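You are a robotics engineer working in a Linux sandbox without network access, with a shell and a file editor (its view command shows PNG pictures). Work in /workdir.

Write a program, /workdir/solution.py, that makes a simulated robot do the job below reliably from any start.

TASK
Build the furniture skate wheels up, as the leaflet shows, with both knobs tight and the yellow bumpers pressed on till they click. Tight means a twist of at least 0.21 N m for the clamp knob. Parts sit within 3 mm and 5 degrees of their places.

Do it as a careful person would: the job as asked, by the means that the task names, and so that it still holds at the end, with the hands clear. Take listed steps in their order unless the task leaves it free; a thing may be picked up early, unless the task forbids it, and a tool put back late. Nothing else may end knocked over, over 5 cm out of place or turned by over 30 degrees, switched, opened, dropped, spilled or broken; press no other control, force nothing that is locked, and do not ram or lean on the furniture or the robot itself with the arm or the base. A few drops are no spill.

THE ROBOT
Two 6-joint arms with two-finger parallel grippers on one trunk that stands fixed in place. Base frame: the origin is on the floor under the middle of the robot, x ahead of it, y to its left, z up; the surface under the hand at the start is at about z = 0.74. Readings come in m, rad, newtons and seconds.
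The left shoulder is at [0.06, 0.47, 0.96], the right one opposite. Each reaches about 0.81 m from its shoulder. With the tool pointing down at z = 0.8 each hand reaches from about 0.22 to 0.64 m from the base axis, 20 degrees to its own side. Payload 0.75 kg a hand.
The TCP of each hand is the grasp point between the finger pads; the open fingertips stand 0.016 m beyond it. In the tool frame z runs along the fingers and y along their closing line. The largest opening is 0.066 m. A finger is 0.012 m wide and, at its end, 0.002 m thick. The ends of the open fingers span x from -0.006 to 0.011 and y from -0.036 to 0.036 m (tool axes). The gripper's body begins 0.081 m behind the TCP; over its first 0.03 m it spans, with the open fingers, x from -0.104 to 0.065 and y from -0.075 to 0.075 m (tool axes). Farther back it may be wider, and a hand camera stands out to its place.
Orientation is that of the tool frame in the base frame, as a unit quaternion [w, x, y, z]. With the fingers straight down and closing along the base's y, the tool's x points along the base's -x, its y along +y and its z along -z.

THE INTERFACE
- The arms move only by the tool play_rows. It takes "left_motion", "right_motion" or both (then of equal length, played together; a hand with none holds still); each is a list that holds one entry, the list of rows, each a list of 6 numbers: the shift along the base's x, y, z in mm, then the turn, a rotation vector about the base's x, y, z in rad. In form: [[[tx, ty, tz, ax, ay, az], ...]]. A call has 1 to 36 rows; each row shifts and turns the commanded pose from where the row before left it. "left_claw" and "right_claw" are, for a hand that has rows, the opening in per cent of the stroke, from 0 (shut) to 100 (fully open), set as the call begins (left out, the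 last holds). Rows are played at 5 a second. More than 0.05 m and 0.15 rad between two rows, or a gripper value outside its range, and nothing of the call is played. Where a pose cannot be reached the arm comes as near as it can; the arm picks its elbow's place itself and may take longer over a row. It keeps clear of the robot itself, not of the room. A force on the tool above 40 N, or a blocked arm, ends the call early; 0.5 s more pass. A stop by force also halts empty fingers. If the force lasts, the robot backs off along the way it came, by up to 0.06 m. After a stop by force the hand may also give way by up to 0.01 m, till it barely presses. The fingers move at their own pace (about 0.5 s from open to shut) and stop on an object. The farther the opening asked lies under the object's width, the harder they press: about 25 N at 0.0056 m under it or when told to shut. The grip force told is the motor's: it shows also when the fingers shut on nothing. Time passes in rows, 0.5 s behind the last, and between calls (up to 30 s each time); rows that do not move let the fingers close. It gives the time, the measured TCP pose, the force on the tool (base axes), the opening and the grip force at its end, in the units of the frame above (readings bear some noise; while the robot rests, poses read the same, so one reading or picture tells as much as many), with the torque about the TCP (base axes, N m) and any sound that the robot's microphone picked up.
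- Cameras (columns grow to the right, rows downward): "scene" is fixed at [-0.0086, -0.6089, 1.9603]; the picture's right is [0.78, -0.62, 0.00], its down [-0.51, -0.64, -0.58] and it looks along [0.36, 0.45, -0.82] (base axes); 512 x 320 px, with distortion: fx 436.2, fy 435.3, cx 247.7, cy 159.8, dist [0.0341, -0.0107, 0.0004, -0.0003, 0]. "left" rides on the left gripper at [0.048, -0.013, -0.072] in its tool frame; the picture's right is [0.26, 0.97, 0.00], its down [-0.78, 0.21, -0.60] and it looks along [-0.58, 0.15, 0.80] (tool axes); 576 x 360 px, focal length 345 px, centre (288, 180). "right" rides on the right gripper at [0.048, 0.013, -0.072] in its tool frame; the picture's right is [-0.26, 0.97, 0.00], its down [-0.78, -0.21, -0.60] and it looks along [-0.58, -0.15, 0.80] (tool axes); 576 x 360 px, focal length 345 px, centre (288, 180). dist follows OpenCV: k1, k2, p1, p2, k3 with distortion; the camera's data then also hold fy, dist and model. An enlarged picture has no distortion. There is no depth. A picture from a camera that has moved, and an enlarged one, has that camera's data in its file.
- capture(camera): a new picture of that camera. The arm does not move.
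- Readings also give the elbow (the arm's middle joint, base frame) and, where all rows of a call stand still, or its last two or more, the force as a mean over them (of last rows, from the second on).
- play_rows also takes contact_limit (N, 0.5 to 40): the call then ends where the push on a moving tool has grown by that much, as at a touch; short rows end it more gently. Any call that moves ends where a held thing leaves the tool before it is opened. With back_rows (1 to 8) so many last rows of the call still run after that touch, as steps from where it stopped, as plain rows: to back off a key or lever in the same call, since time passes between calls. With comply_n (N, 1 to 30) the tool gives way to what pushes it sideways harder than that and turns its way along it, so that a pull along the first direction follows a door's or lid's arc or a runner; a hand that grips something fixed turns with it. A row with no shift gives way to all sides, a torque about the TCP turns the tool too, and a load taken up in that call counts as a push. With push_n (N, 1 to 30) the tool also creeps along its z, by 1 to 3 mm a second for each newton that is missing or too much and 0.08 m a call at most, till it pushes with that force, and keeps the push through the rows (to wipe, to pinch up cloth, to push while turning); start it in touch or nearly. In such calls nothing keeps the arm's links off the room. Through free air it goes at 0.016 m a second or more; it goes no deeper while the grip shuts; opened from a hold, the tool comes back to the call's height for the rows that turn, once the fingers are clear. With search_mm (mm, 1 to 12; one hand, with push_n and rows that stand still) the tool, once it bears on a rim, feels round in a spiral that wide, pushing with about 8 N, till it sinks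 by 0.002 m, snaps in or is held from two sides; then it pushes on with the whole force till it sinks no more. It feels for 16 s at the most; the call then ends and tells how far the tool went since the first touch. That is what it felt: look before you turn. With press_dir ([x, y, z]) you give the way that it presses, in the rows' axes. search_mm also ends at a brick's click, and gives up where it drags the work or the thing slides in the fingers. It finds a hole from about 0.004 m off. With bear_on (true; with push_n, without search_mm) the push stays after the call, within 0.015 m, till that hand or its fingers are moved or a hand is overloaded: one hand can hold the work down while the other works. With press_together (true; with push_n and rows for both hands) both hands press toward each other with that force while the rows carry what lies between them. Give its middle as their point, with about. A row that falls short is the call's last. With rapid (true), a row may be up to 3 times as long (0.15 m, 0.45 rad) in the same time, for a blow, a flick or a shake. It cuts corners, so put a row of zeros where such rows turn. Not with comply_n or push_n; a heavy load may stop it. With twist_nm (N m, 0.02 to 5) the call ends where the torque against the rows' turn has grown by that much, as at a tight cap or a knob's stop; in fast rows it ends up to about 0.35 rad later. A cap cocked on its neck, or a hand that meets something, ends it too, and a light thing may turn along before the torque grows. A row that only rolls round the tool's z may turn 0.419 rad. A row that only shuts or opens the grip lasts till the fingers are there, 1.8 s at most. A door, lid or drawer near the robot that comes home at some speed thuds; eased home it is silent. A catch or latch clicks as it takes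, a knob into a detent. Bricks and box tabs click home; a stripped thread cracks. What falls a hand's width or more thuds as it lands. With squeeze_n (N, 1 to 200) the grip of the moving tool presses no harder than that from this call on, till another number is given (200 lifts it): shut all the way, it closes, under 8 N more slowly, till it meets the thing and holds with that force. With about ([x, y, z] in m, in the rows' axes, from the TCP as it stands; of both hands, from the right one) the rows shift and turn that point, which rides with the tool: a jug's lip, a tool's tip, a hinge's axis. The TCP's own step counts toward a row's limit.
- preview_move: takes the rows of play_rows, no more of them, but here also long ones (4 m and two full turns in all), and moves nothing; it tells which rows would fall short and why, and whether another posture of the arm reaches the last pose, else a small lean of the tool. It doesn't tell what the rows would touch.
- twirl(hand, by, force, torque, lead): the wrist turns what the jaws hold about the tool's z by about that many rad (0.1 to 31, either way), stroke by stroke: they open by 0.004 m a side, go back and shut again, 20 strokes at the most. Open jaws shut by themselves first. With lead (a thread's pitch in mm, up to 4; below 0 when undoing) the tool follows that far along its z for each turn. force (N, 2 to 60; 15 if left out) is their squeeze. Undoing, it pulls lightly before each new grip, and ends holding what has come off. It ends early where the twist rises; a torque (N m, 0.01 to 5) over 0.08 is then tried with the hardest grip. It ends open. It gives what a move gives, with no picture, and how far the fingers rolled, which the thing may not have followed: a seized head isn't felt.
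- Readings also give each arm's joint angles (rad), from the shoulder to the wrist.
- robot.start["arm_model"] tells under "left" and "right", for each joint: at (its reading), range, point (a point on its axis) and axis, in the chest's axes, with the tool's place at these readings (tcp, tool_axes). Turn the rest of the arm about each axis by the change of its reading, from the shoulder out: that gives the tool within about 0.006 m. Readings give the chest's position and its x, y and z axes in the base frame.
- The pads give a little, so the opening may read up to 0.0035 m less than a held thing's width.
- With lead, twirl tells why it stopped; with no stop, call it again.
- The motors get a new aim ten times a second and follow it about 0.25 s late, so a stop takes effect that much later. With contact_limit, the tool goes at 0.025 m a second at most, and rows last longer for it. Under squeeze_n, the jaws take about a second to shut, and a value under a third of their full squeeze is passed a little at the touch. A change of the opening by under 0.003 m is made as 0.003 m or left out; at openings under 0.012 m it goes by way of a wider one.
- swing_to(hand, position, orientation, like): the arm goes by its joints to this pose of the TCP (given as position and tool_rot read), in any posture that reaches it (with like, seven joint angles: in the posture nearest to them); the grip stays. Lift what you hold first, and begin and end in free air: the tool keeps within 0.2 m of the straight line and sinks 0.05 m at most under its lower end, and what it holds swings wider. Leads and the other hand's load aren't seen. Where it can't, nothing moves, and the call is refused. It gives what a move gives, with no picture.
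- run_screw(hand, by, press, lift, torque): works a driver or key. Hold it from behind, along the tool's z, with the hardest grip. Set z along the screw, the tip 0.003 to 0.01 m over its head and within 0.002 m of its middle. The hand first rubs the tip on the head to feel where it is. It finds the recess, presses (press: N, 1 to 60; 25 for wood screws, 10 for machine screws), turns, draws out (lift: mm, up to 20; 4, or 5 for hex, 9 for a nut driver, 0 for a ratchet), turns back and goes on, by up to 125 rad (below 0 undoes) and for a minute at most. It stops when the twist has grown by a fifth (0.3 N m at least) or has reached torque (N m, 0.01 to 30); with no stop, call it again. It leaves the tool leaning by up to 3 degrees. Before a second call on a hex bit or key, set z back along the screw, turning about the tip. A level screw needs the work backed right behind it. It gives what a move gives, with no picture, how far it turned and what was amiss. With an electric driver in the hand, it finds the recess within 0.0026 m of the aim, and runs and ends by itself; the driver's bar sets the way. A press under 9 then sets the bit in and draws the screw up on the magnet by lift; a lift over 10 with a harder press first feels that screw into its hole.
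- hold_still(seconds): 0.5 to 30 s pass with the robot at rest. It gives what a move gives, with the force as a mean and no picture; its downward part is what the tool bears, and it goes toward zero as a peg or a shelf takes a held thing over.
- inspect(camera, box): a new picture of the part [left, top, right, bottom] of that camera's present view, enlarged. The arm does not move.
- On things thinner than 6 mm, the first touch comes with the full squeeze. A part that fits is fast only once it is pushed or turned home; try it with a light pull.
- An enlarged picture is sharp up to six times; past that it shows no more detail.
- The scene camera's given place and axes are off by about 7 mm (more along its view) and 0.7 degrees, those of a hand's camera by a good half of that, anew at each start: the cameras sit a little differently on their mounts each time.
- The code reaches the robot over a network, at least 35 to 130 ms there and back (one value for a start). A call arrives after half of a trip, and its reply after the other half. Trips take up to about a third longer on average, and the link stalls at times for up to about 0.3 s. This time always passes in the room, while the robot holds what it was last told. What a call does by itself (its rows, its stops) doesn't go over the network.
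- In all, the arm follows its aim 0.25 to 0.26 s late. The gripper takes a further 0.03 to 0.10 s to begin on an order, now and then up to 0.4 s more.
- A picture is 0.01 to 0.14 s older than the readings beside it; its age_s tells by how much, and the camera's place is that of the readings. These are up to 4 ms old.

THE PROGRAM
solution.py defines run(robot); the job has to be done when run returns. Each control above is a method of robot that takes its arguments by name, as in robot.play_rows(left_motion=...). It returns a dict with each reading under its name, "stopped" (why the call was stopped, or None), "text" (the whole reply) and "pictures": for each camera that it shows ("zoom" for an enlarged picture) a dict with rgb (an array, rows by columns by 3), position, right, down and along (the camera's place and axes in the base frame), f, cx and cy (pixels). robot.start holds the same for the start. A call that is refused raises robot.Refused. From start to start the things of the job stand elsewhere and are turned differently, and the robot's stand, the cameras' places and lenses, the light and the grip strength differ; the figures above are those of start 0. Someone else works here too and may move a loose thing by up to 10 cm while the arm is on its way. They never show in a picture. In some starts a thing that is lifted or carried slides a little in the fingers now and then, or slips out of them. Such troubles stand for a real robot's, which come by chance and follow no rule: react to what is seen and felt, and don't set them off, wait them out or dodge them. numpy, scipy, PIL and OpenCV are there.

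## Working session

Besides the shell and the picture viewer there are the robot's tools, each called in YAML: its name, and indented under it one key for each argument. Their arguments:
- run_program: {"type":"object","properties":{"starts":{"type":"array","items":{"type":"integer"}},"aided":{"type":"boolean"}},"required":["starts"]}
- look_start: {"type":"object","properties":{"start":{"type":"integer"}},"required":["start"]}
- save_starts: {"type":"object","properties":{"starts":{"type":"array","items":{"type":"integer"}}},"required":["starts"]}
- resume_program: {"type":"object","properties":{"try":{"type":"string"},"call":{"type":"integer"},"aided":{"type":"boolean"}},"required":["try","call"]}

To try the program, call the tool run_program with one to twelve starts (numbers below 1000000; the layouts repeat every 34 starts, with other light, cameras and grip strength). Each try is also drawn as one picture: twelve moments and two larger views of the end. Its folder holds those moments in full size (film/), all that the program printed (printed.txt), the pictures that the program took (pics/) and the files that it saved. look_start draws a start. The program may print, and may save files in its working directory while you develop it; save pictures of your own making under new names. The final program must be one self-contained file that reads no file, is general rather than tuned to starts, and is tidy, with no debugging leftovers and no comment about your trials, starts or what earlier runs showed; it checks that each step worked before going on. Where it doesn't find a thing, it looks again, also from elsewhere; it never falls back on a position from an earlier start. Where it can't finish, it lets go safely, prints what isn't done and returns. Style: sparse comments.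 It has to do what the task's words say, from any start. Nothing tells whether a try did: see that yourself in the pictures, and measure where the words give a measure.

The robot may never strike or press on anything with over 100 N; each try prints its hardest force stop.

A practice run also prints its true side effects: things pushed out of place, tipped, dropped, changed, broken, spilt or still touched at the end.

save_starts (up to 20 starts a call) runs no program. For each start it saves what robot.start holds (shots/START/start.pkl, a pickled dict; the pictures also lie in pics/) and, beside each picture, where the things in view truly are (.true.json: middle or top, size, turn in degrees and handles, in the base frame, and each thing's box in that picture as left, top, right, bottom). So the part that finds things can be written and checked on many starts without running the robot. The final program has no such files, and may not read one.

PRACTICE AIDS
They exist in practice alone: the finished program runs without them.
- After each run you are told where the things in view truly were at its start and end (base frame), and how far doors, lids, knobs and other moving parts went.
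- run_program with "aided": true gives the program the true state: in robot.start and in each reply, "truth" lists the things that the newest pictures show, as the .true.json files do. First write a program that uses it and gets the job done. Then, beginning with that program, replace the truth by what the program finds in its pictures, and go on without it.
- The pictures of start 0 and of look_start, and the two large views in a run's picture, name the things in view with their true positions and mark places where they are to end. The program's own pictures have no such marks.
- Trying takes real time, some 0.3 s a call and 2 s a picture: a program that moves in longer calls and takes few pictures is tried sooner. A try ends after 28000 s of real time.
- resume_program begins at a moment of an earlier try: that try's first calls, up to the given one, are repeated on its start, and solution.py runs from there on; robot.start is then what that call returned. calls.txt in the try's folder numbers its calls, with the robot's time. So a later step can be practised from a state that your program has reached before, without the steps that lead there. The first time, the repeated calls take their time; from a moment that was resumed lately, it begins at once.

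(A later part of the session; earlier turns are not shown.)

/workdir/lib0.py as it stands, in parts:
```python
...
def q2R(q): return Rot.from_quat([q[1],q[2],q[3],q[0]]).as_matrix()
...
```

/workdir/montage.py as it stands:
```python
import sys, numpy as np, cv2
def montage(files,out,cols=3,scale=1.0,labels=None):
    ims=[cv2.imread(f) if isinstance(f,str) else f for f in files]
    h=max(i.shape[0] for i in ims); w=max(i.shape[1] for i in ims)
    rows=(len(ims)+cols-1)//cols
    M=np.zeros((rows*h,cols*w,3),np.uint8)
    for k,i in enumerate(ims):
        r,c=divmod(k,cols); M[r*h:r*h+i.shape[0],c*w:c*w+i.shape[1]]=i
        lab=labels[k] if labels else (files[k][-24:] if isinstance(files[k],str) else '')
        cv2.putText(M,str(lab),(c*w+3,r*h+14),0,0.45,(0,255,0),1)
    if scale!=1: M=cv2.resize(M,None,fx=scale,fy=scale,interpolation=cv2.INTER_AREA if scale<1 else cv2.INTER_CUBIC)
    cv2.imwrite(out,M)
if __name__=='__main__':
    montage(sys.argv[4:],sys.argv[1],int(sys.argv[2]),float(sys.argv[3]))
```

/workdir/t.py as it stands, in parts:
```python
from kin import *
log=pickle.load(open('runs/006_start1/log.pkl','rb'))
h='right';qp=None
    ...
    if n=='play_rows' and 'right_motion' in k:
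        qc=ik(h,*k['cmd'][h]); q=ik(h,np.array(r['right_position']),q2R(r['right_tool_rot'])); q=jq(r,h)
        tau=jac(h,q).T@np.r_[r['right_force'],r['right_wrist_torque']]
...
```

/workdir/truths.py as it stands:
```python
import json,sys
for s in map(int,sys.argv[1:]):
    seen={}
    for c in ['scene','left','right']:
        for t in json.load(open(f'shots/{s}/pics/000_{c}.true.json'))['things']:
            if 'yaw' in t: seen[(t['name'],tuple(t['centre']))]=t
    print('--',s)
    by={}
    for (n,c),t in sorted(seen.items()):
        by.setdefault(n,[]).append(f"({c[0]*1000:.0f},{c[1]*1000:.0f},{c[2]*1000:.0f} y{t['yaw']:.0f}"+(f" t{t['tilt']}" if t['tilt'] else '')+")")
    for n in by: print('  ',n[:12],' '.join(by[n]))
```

View /workdir/v/m.png

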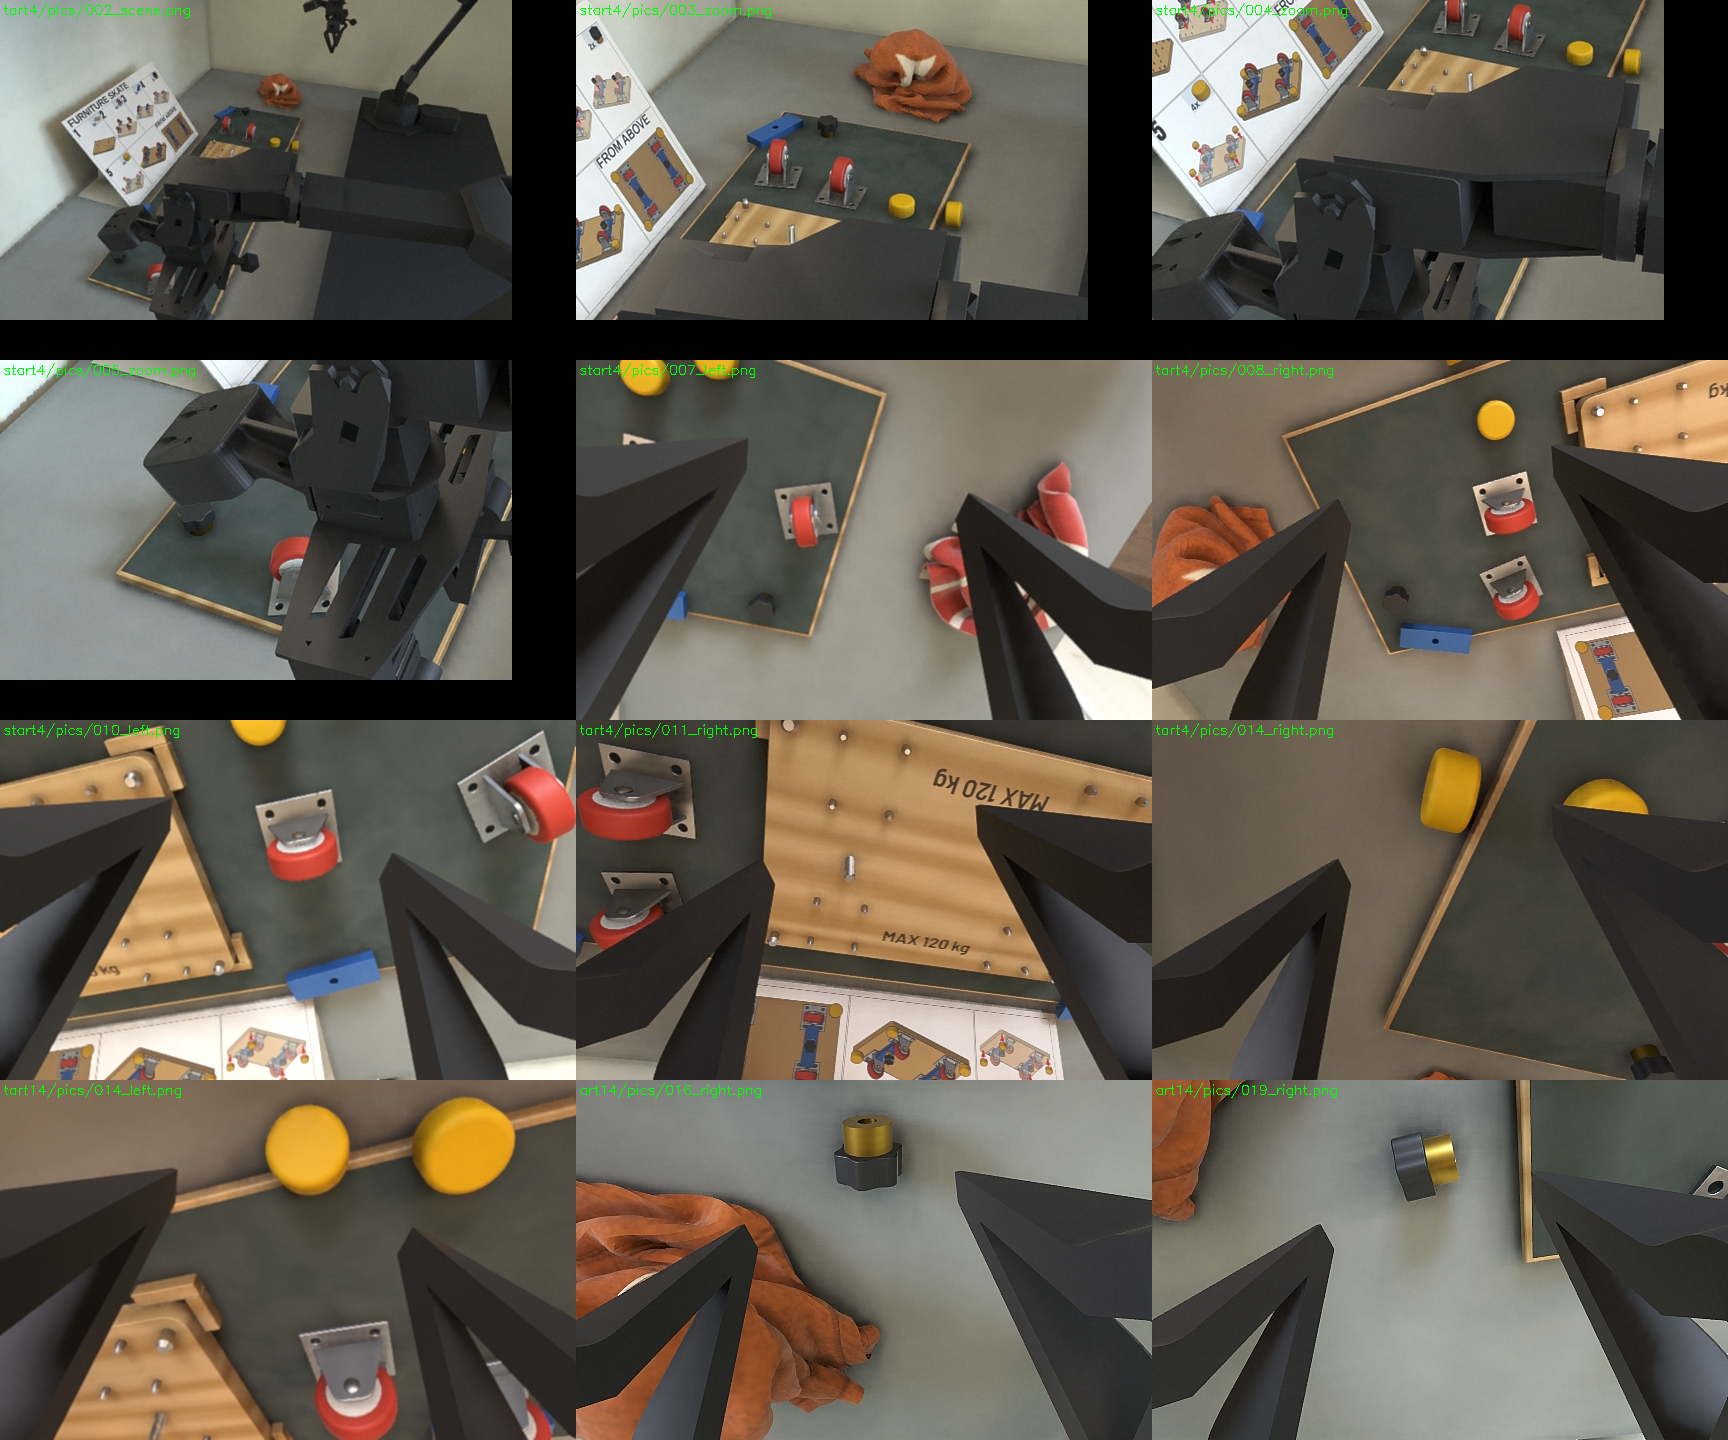

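```bash
cd /workdir
cat > rect.py <<'E'
import json,cv2,numpy as np
def load(f):
    c=json.load(open(f.replace('.png','.json'))); c={k:(np.array(v) if isinstance(v,list) else v) for k,v in c.items()}
    c['rgb']=cv2.imread(f)[:,:,::-1].copy(); return c
def proj(c,P):
    d=np.asarray(P)-c['position']; z=d@c['along']
    return np.stack([c['cx']+c['f']*(d@c['right'])/z,c['cy']+c['f']*(d@c['down'])/z],-1)
def rect(c,x0,x1,y0,y1,z,res):
    X,Y=np.meshgrid(np.arange(x1,x0,-res),np.arange(y1,y0,-res),indexing='ij')
    uv=proj(c,np.stack([X,Y,X*0+z],-1)).astype(np.float32)-0.5
    return cv2.remap(c['rgb'],uv[...,0],uv[...,1],cv2.INTER_CUBIC)
E
python3 - <<'E'
from rect import *
a=load('runs/006_start1/pics/005_zoom.png'); b=load('runs/006_start1/pics/006_zoom.png')
ims=[cv2.resize(c['rgb'][:,:,::-1],None,fx=2,fy=2,interpolation=cv2.INTER_CUBIC) for c in (a,load('runs/006_start1/pics/007_zoom.png'))]
cv2.imwrite('v/m.png',np.vstack(ims))
E
```

```text
(no output)
```

View /workdir/v/m.png

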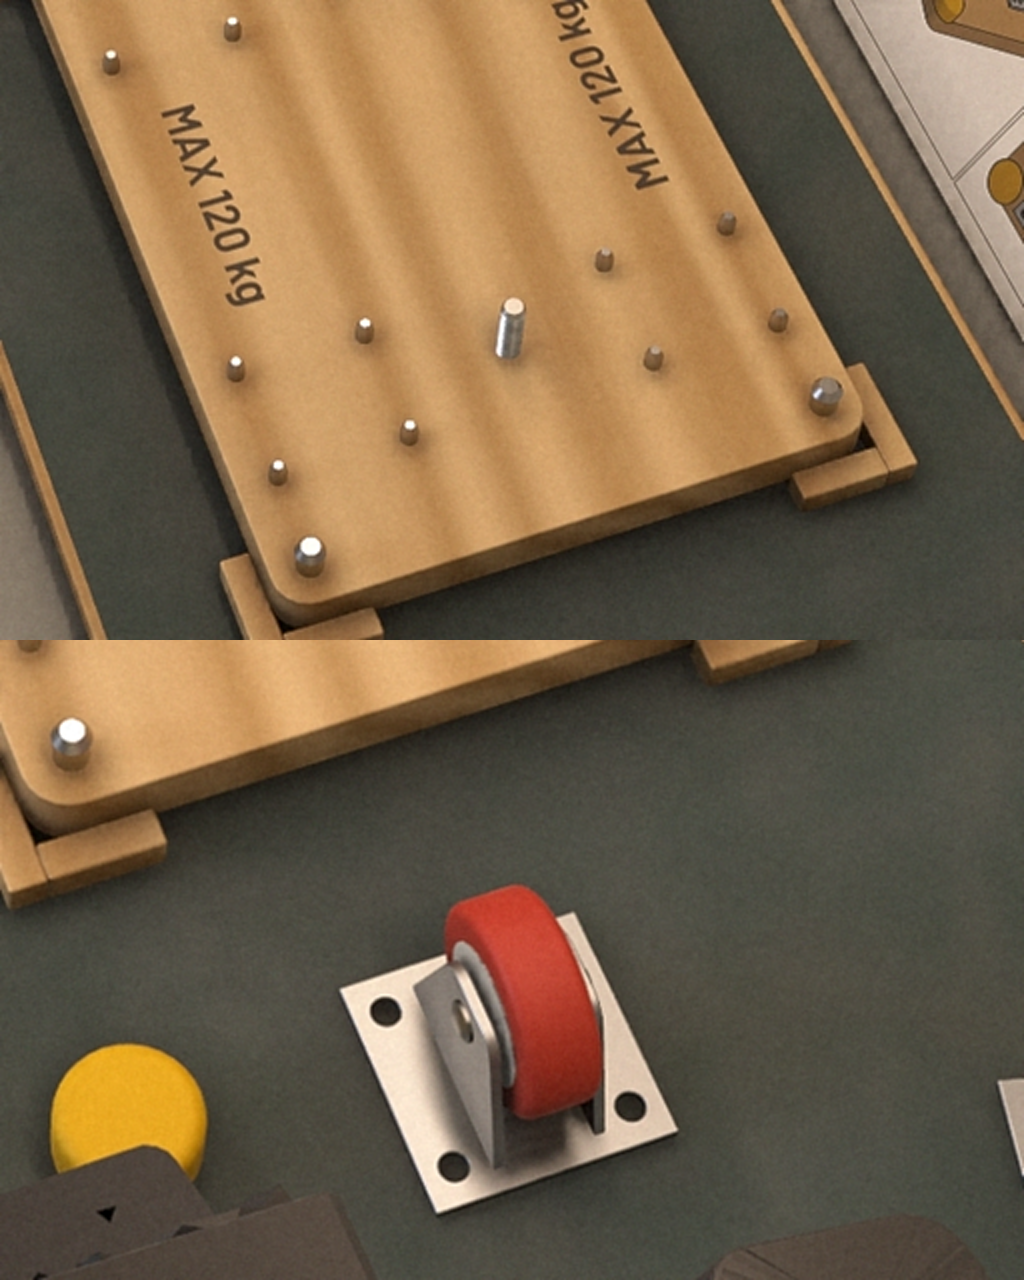

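```bash
cd /workdir; python3 - <<'E'
from rect import *
np.set_printoptions(precision=1,suppress=True)
a=load('runs/006_start1/pics/005_zoom.png'); b=load('runs/006_start1/pics/007_zoom.png')
def bp(c,uv,z):
    d=c['along']+c['right']*(uv[0]/2-c['cx'])/c['f']+c['down']*(uv[1]/2-c['cy'])/c['f']
    return (c['position']+d*(z-c['position'][2])/d[2])*1000
o=bp(a,(508,350),0.772); print(o)
for n,uv,z in [('studtop',(513,306),0.801),('p',(236,362),.779),('p',(278,465),.779),('p',(365,323),.779),('p',(410,425),.779),('p',(605,253),.779),('p',(654,351),.779),('p',(728,216),.779),('p',(779,313),.779),('peg',(310,547),.782),('peg',(827,387),.782),('pl',(111,55),.779),('pl',(233,22),.779),('edge',(400,572),.772),('edge',(780,453),.772),('edge',(720,130),.772),('edge',(150,260),.772),('edge',(100,130),.772)]:
    print(n,bp(a,uv,z)-o)
P=[bp(b,(u,v-640),0.7565) for u,v in [(340,990),(438,1213),(678,1131),(575,912),(386,1011),(453,1166),(630,1106),(371,1011),(401,1011)]]
c=np.mean(P[:4],0);print(c)
for p in P: print(p-c)
E
a=(runs/005_start11/pics/017_zoom.png runs/005_start11/pics/026_zoom.png runs/005_start11/pics/023_zoom.png runs/006_start1/pics/026_right.png $(ls runs/007_start4/pics/*.png | tail -2) $(ls runs/007_start29/pics/*.png | tail -3)); python3 montage.py v/m.png 3 1 ${a[@]}
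```

```text
[ 530.1 -118.5  772. ]
studtop [-0.9 -1.  29. ]
p [-86.2  21.2   7. ]
p [-86.3 -18.7   7. ]
p [-41.9  21.1   7. ]
p [-41.9 -19.    7. ]
p [42.2 20.1  7. ]
p [ 42.1 -19.7   7. ]
p [86.5 19.9  7. ]
p [ 86.3 -20.1   7. ]
peg [-87.4 -50.5  10. ]
peg [ 87.7 -51.8  10. ]
pl [-86.  151.2   7. ]
pl [-41.6 150.6   7. ]
edge [-62. -63.   0.]
edge [ 67. -64.   0.]
edge [101.5  56.9   0. ]
edge [-98.7  71.6   0. ]
edge [-98.  127.2   0. ]
[ 514.  -270.1  756.5]
[-30.1  28.9   0. ]
[-29.9 -28.7   0. ]
[ 29.9 -29.    0. ]
[30.2 28.8  0. ]
[-22.   20.5  -0. ]
[-22.3 -19.6   0. ]
[ 22.  -19.8   0. ]
[-25.3  21.7  -0. ]
[-18.7  19.3  -0. ]
```

View /workdir/v/m.png

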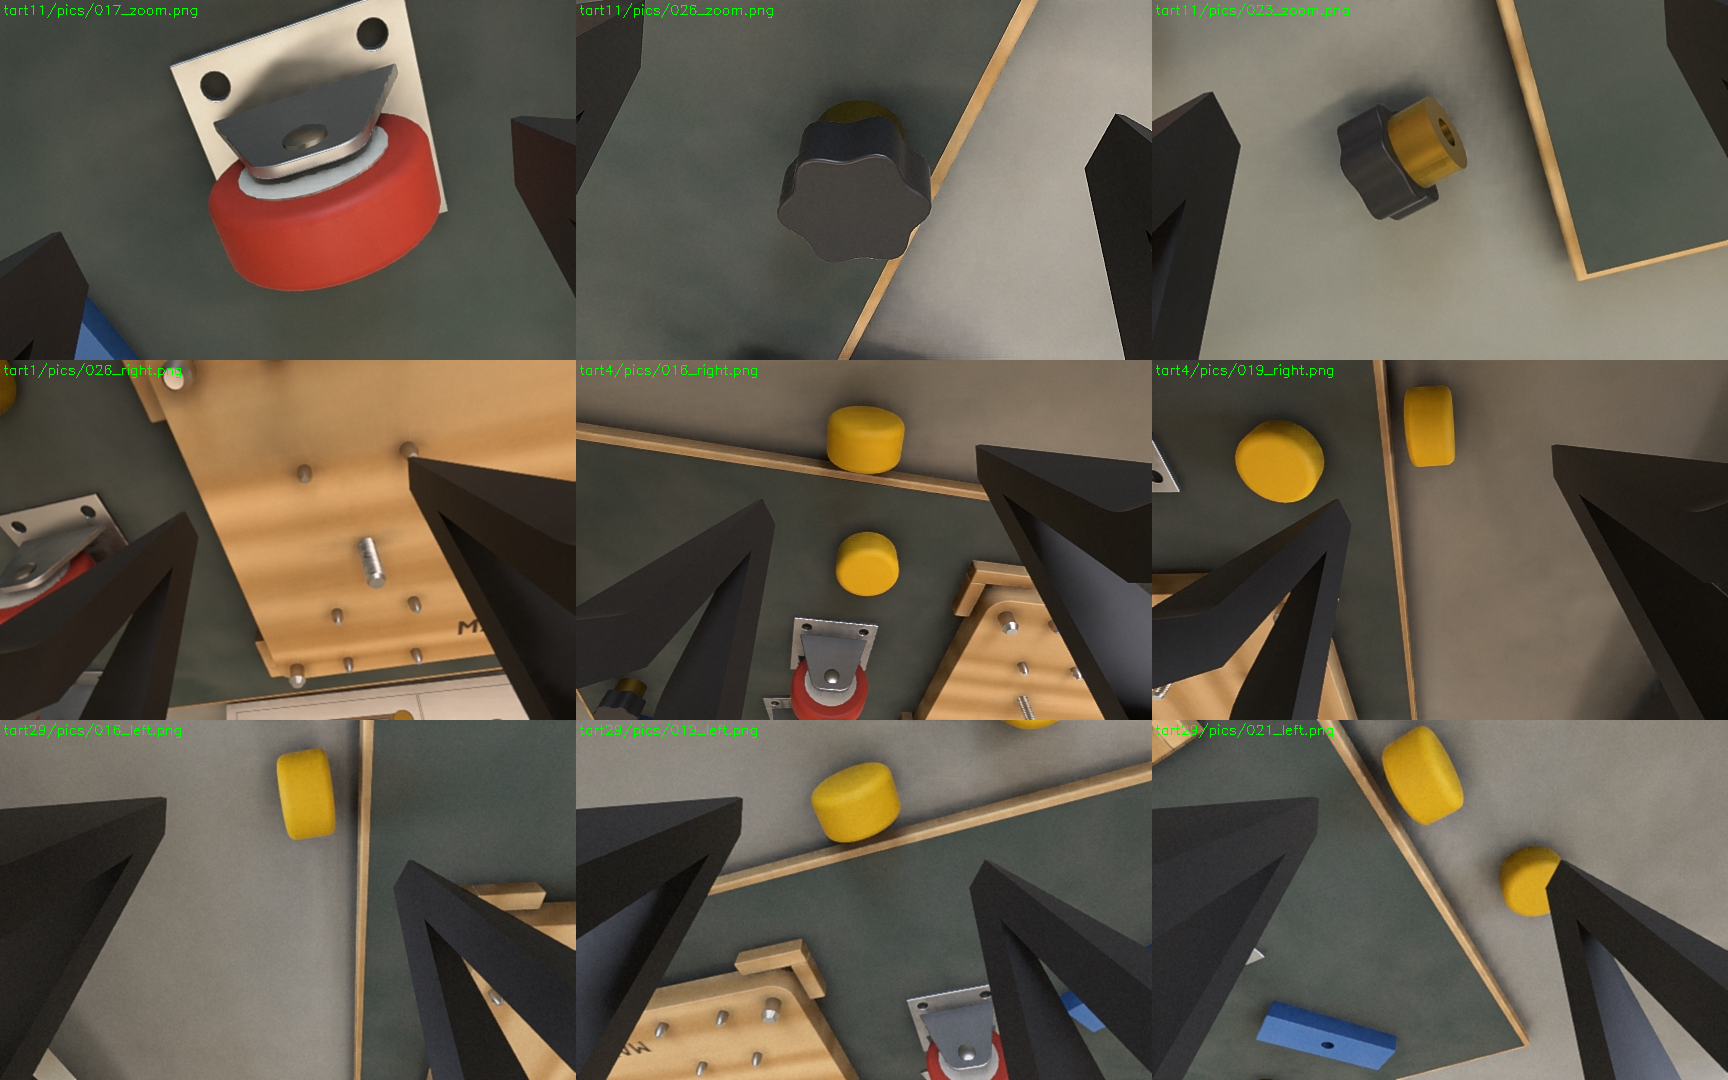

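```bash
cd /workdir
python3 montage.py v/m.png 5 0.66 $(for s in 2 3 5 7 9 10 15 16 17 19 20 21 22 24 25 26 27 28 30 31 32 33 34 35 13; do if [ $((s%2)) = 0 ]; then echo shots/$s/pics/000_right.png; else echo shots/$s/pics/000_left.png; fi; done)
```

```text
(no output)
```

View /workdir/v/m.png

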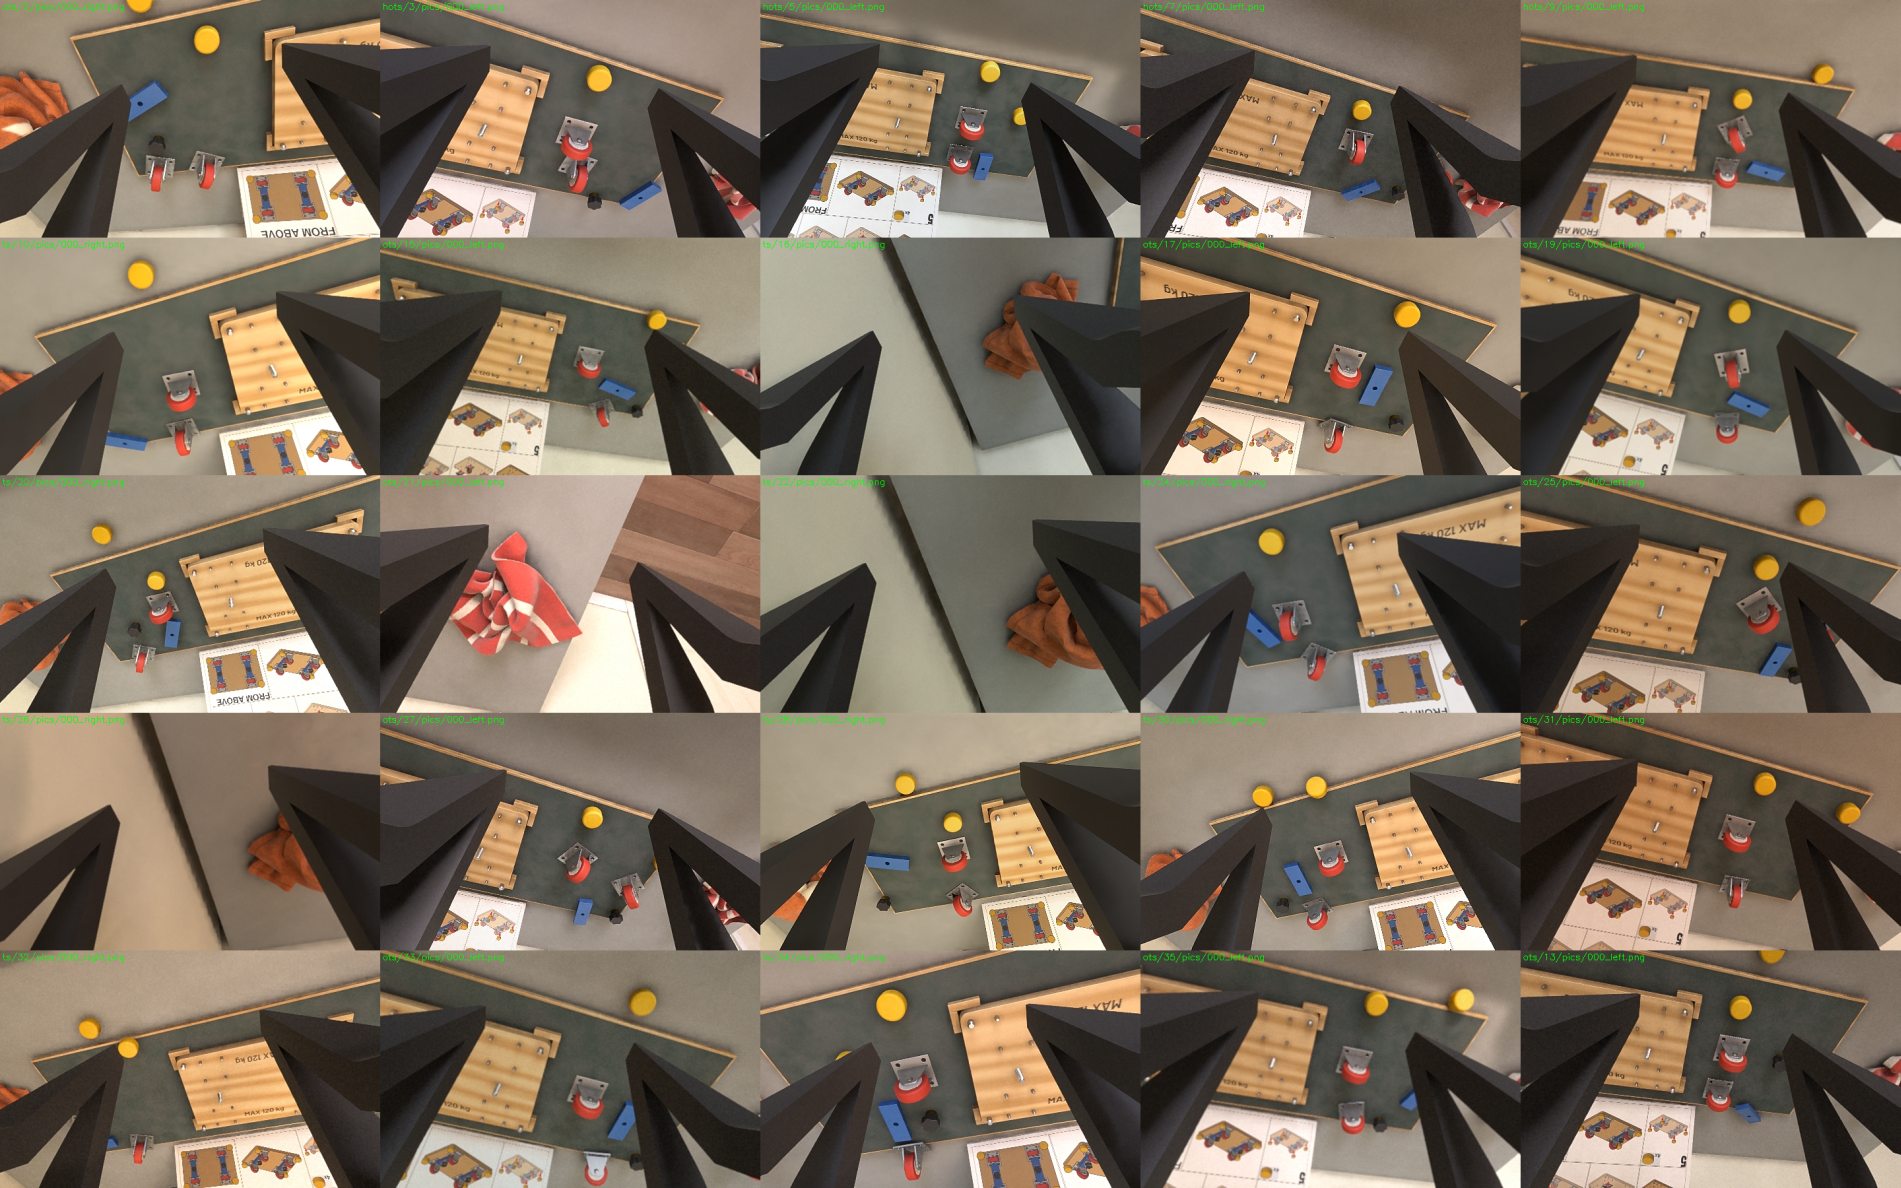

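```bash
cd /workdir; python3 - <<'E'
import cv2,numpy as np,glob
def enh(f,s=1.6,crop=None):
    im=cv2.imread(f)
    if crop: im=im[crop[1]:crop[3],crop[0]:crop[2]]
    im=(255*(im/255.)**0.5).astype(np.uint8)
    return cv2.resize(im,None,fx=s,fy=s,interpolation=cv2.INTER_CUBIC)
from montage import montage
ims=[enh('shots/26/pics/000_right.png'),enh('runs/005_start11/pics/025_left.png'),enh('runs/006_start1/pics/018_right.png'),
 np.hstack([enh('runs/006_start1/pics/017_left.png',2.4,(190,120,380,360)),enh('runs/006_start1/pics/014_left.png',2.4,(170,120,360,360))])]
montage(ims,'v/m.png',2,1,['']*4)
E
```

```text
(no output)
```

View /workdir/v/m.png

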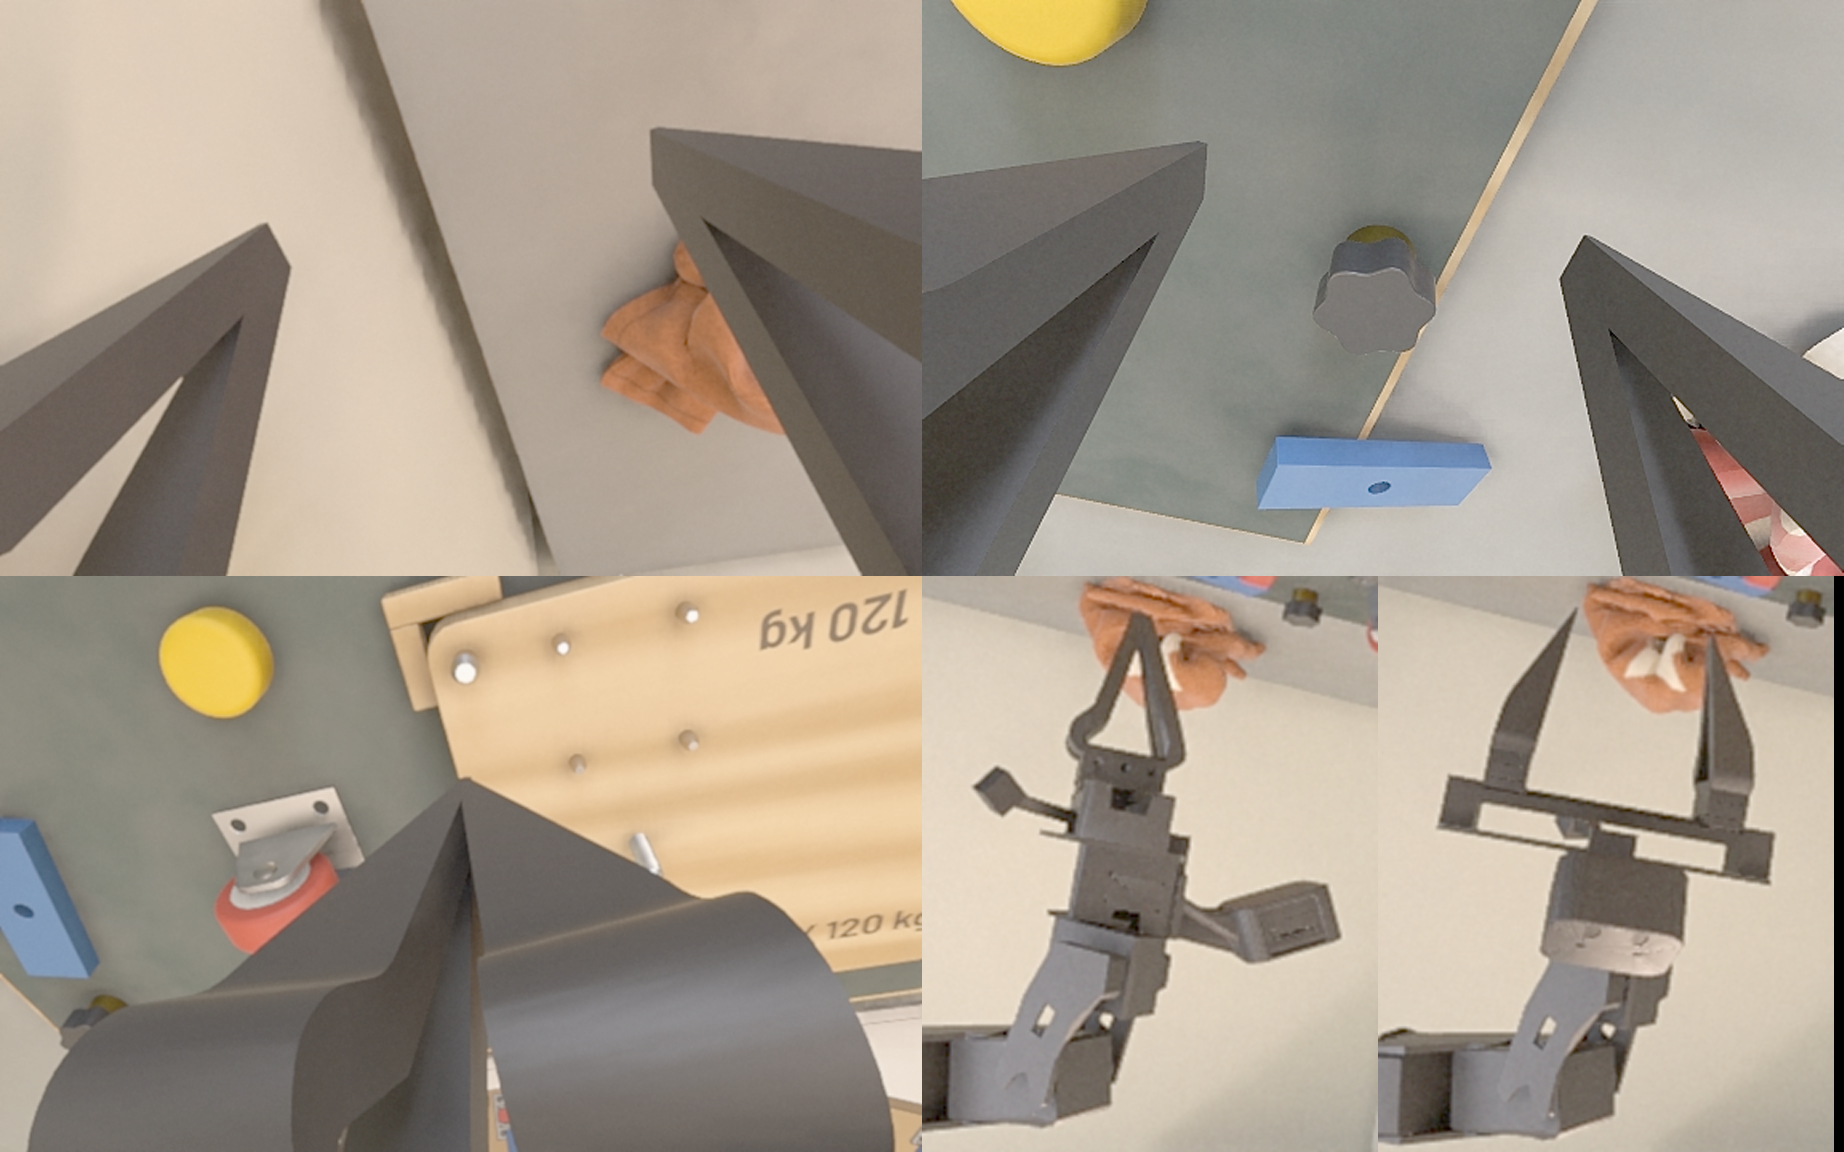

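```bash
cd /workdir; python3 - <<'E'
from rect import *
from kin import *
log=pickle.load(open('runs/006_start1/log.pkl','rb'))
out=[]
last=None
for n,k,r in log:
    if 'right_position' in r: last=r
    if n=='capture' and k['camera']=='left':
        c=r['pictures']['left']; p=np.array(last['right_position']); R=q2R(last['right_tool_rot'])
        ax=R[:,0] if abs(R[0,0])>.7 else R[:,1]
        U,Z=np.meshgrid(np.arange(-0.15,0.15,0.0005),np.arange(-0.25,0.05,0.0005))
        P=p+U[...,None]*ax+Z[...,None]*R[:,2]
        uv=proj(c,P).astype(np.float32)-0.5
        im=cv2.remap(c['rgb'],uv[...,0],uv[...,1],cv2.INTER_CUBIC); im=(255*(im/255.)**0.6).astype(np.uint8)
        for i in range(0,600,40):
            im[i,:]=im[i,:]*0.7; im[:,(i+20)]=im[:,i+20]*0.7
            cv2.putText(im,str(int(i/2-250)),(0,i+10),0,0.35,(0,0,255)); cv2.putText(im,str(int((i+20)/2-150)),(i+10,590),0,0.35,(0,0,255))
        out.append(im[:,:,::-1])
cv2.imwrite('v/m.png',np.hstack(out))
E
```

```text
(no output)
```

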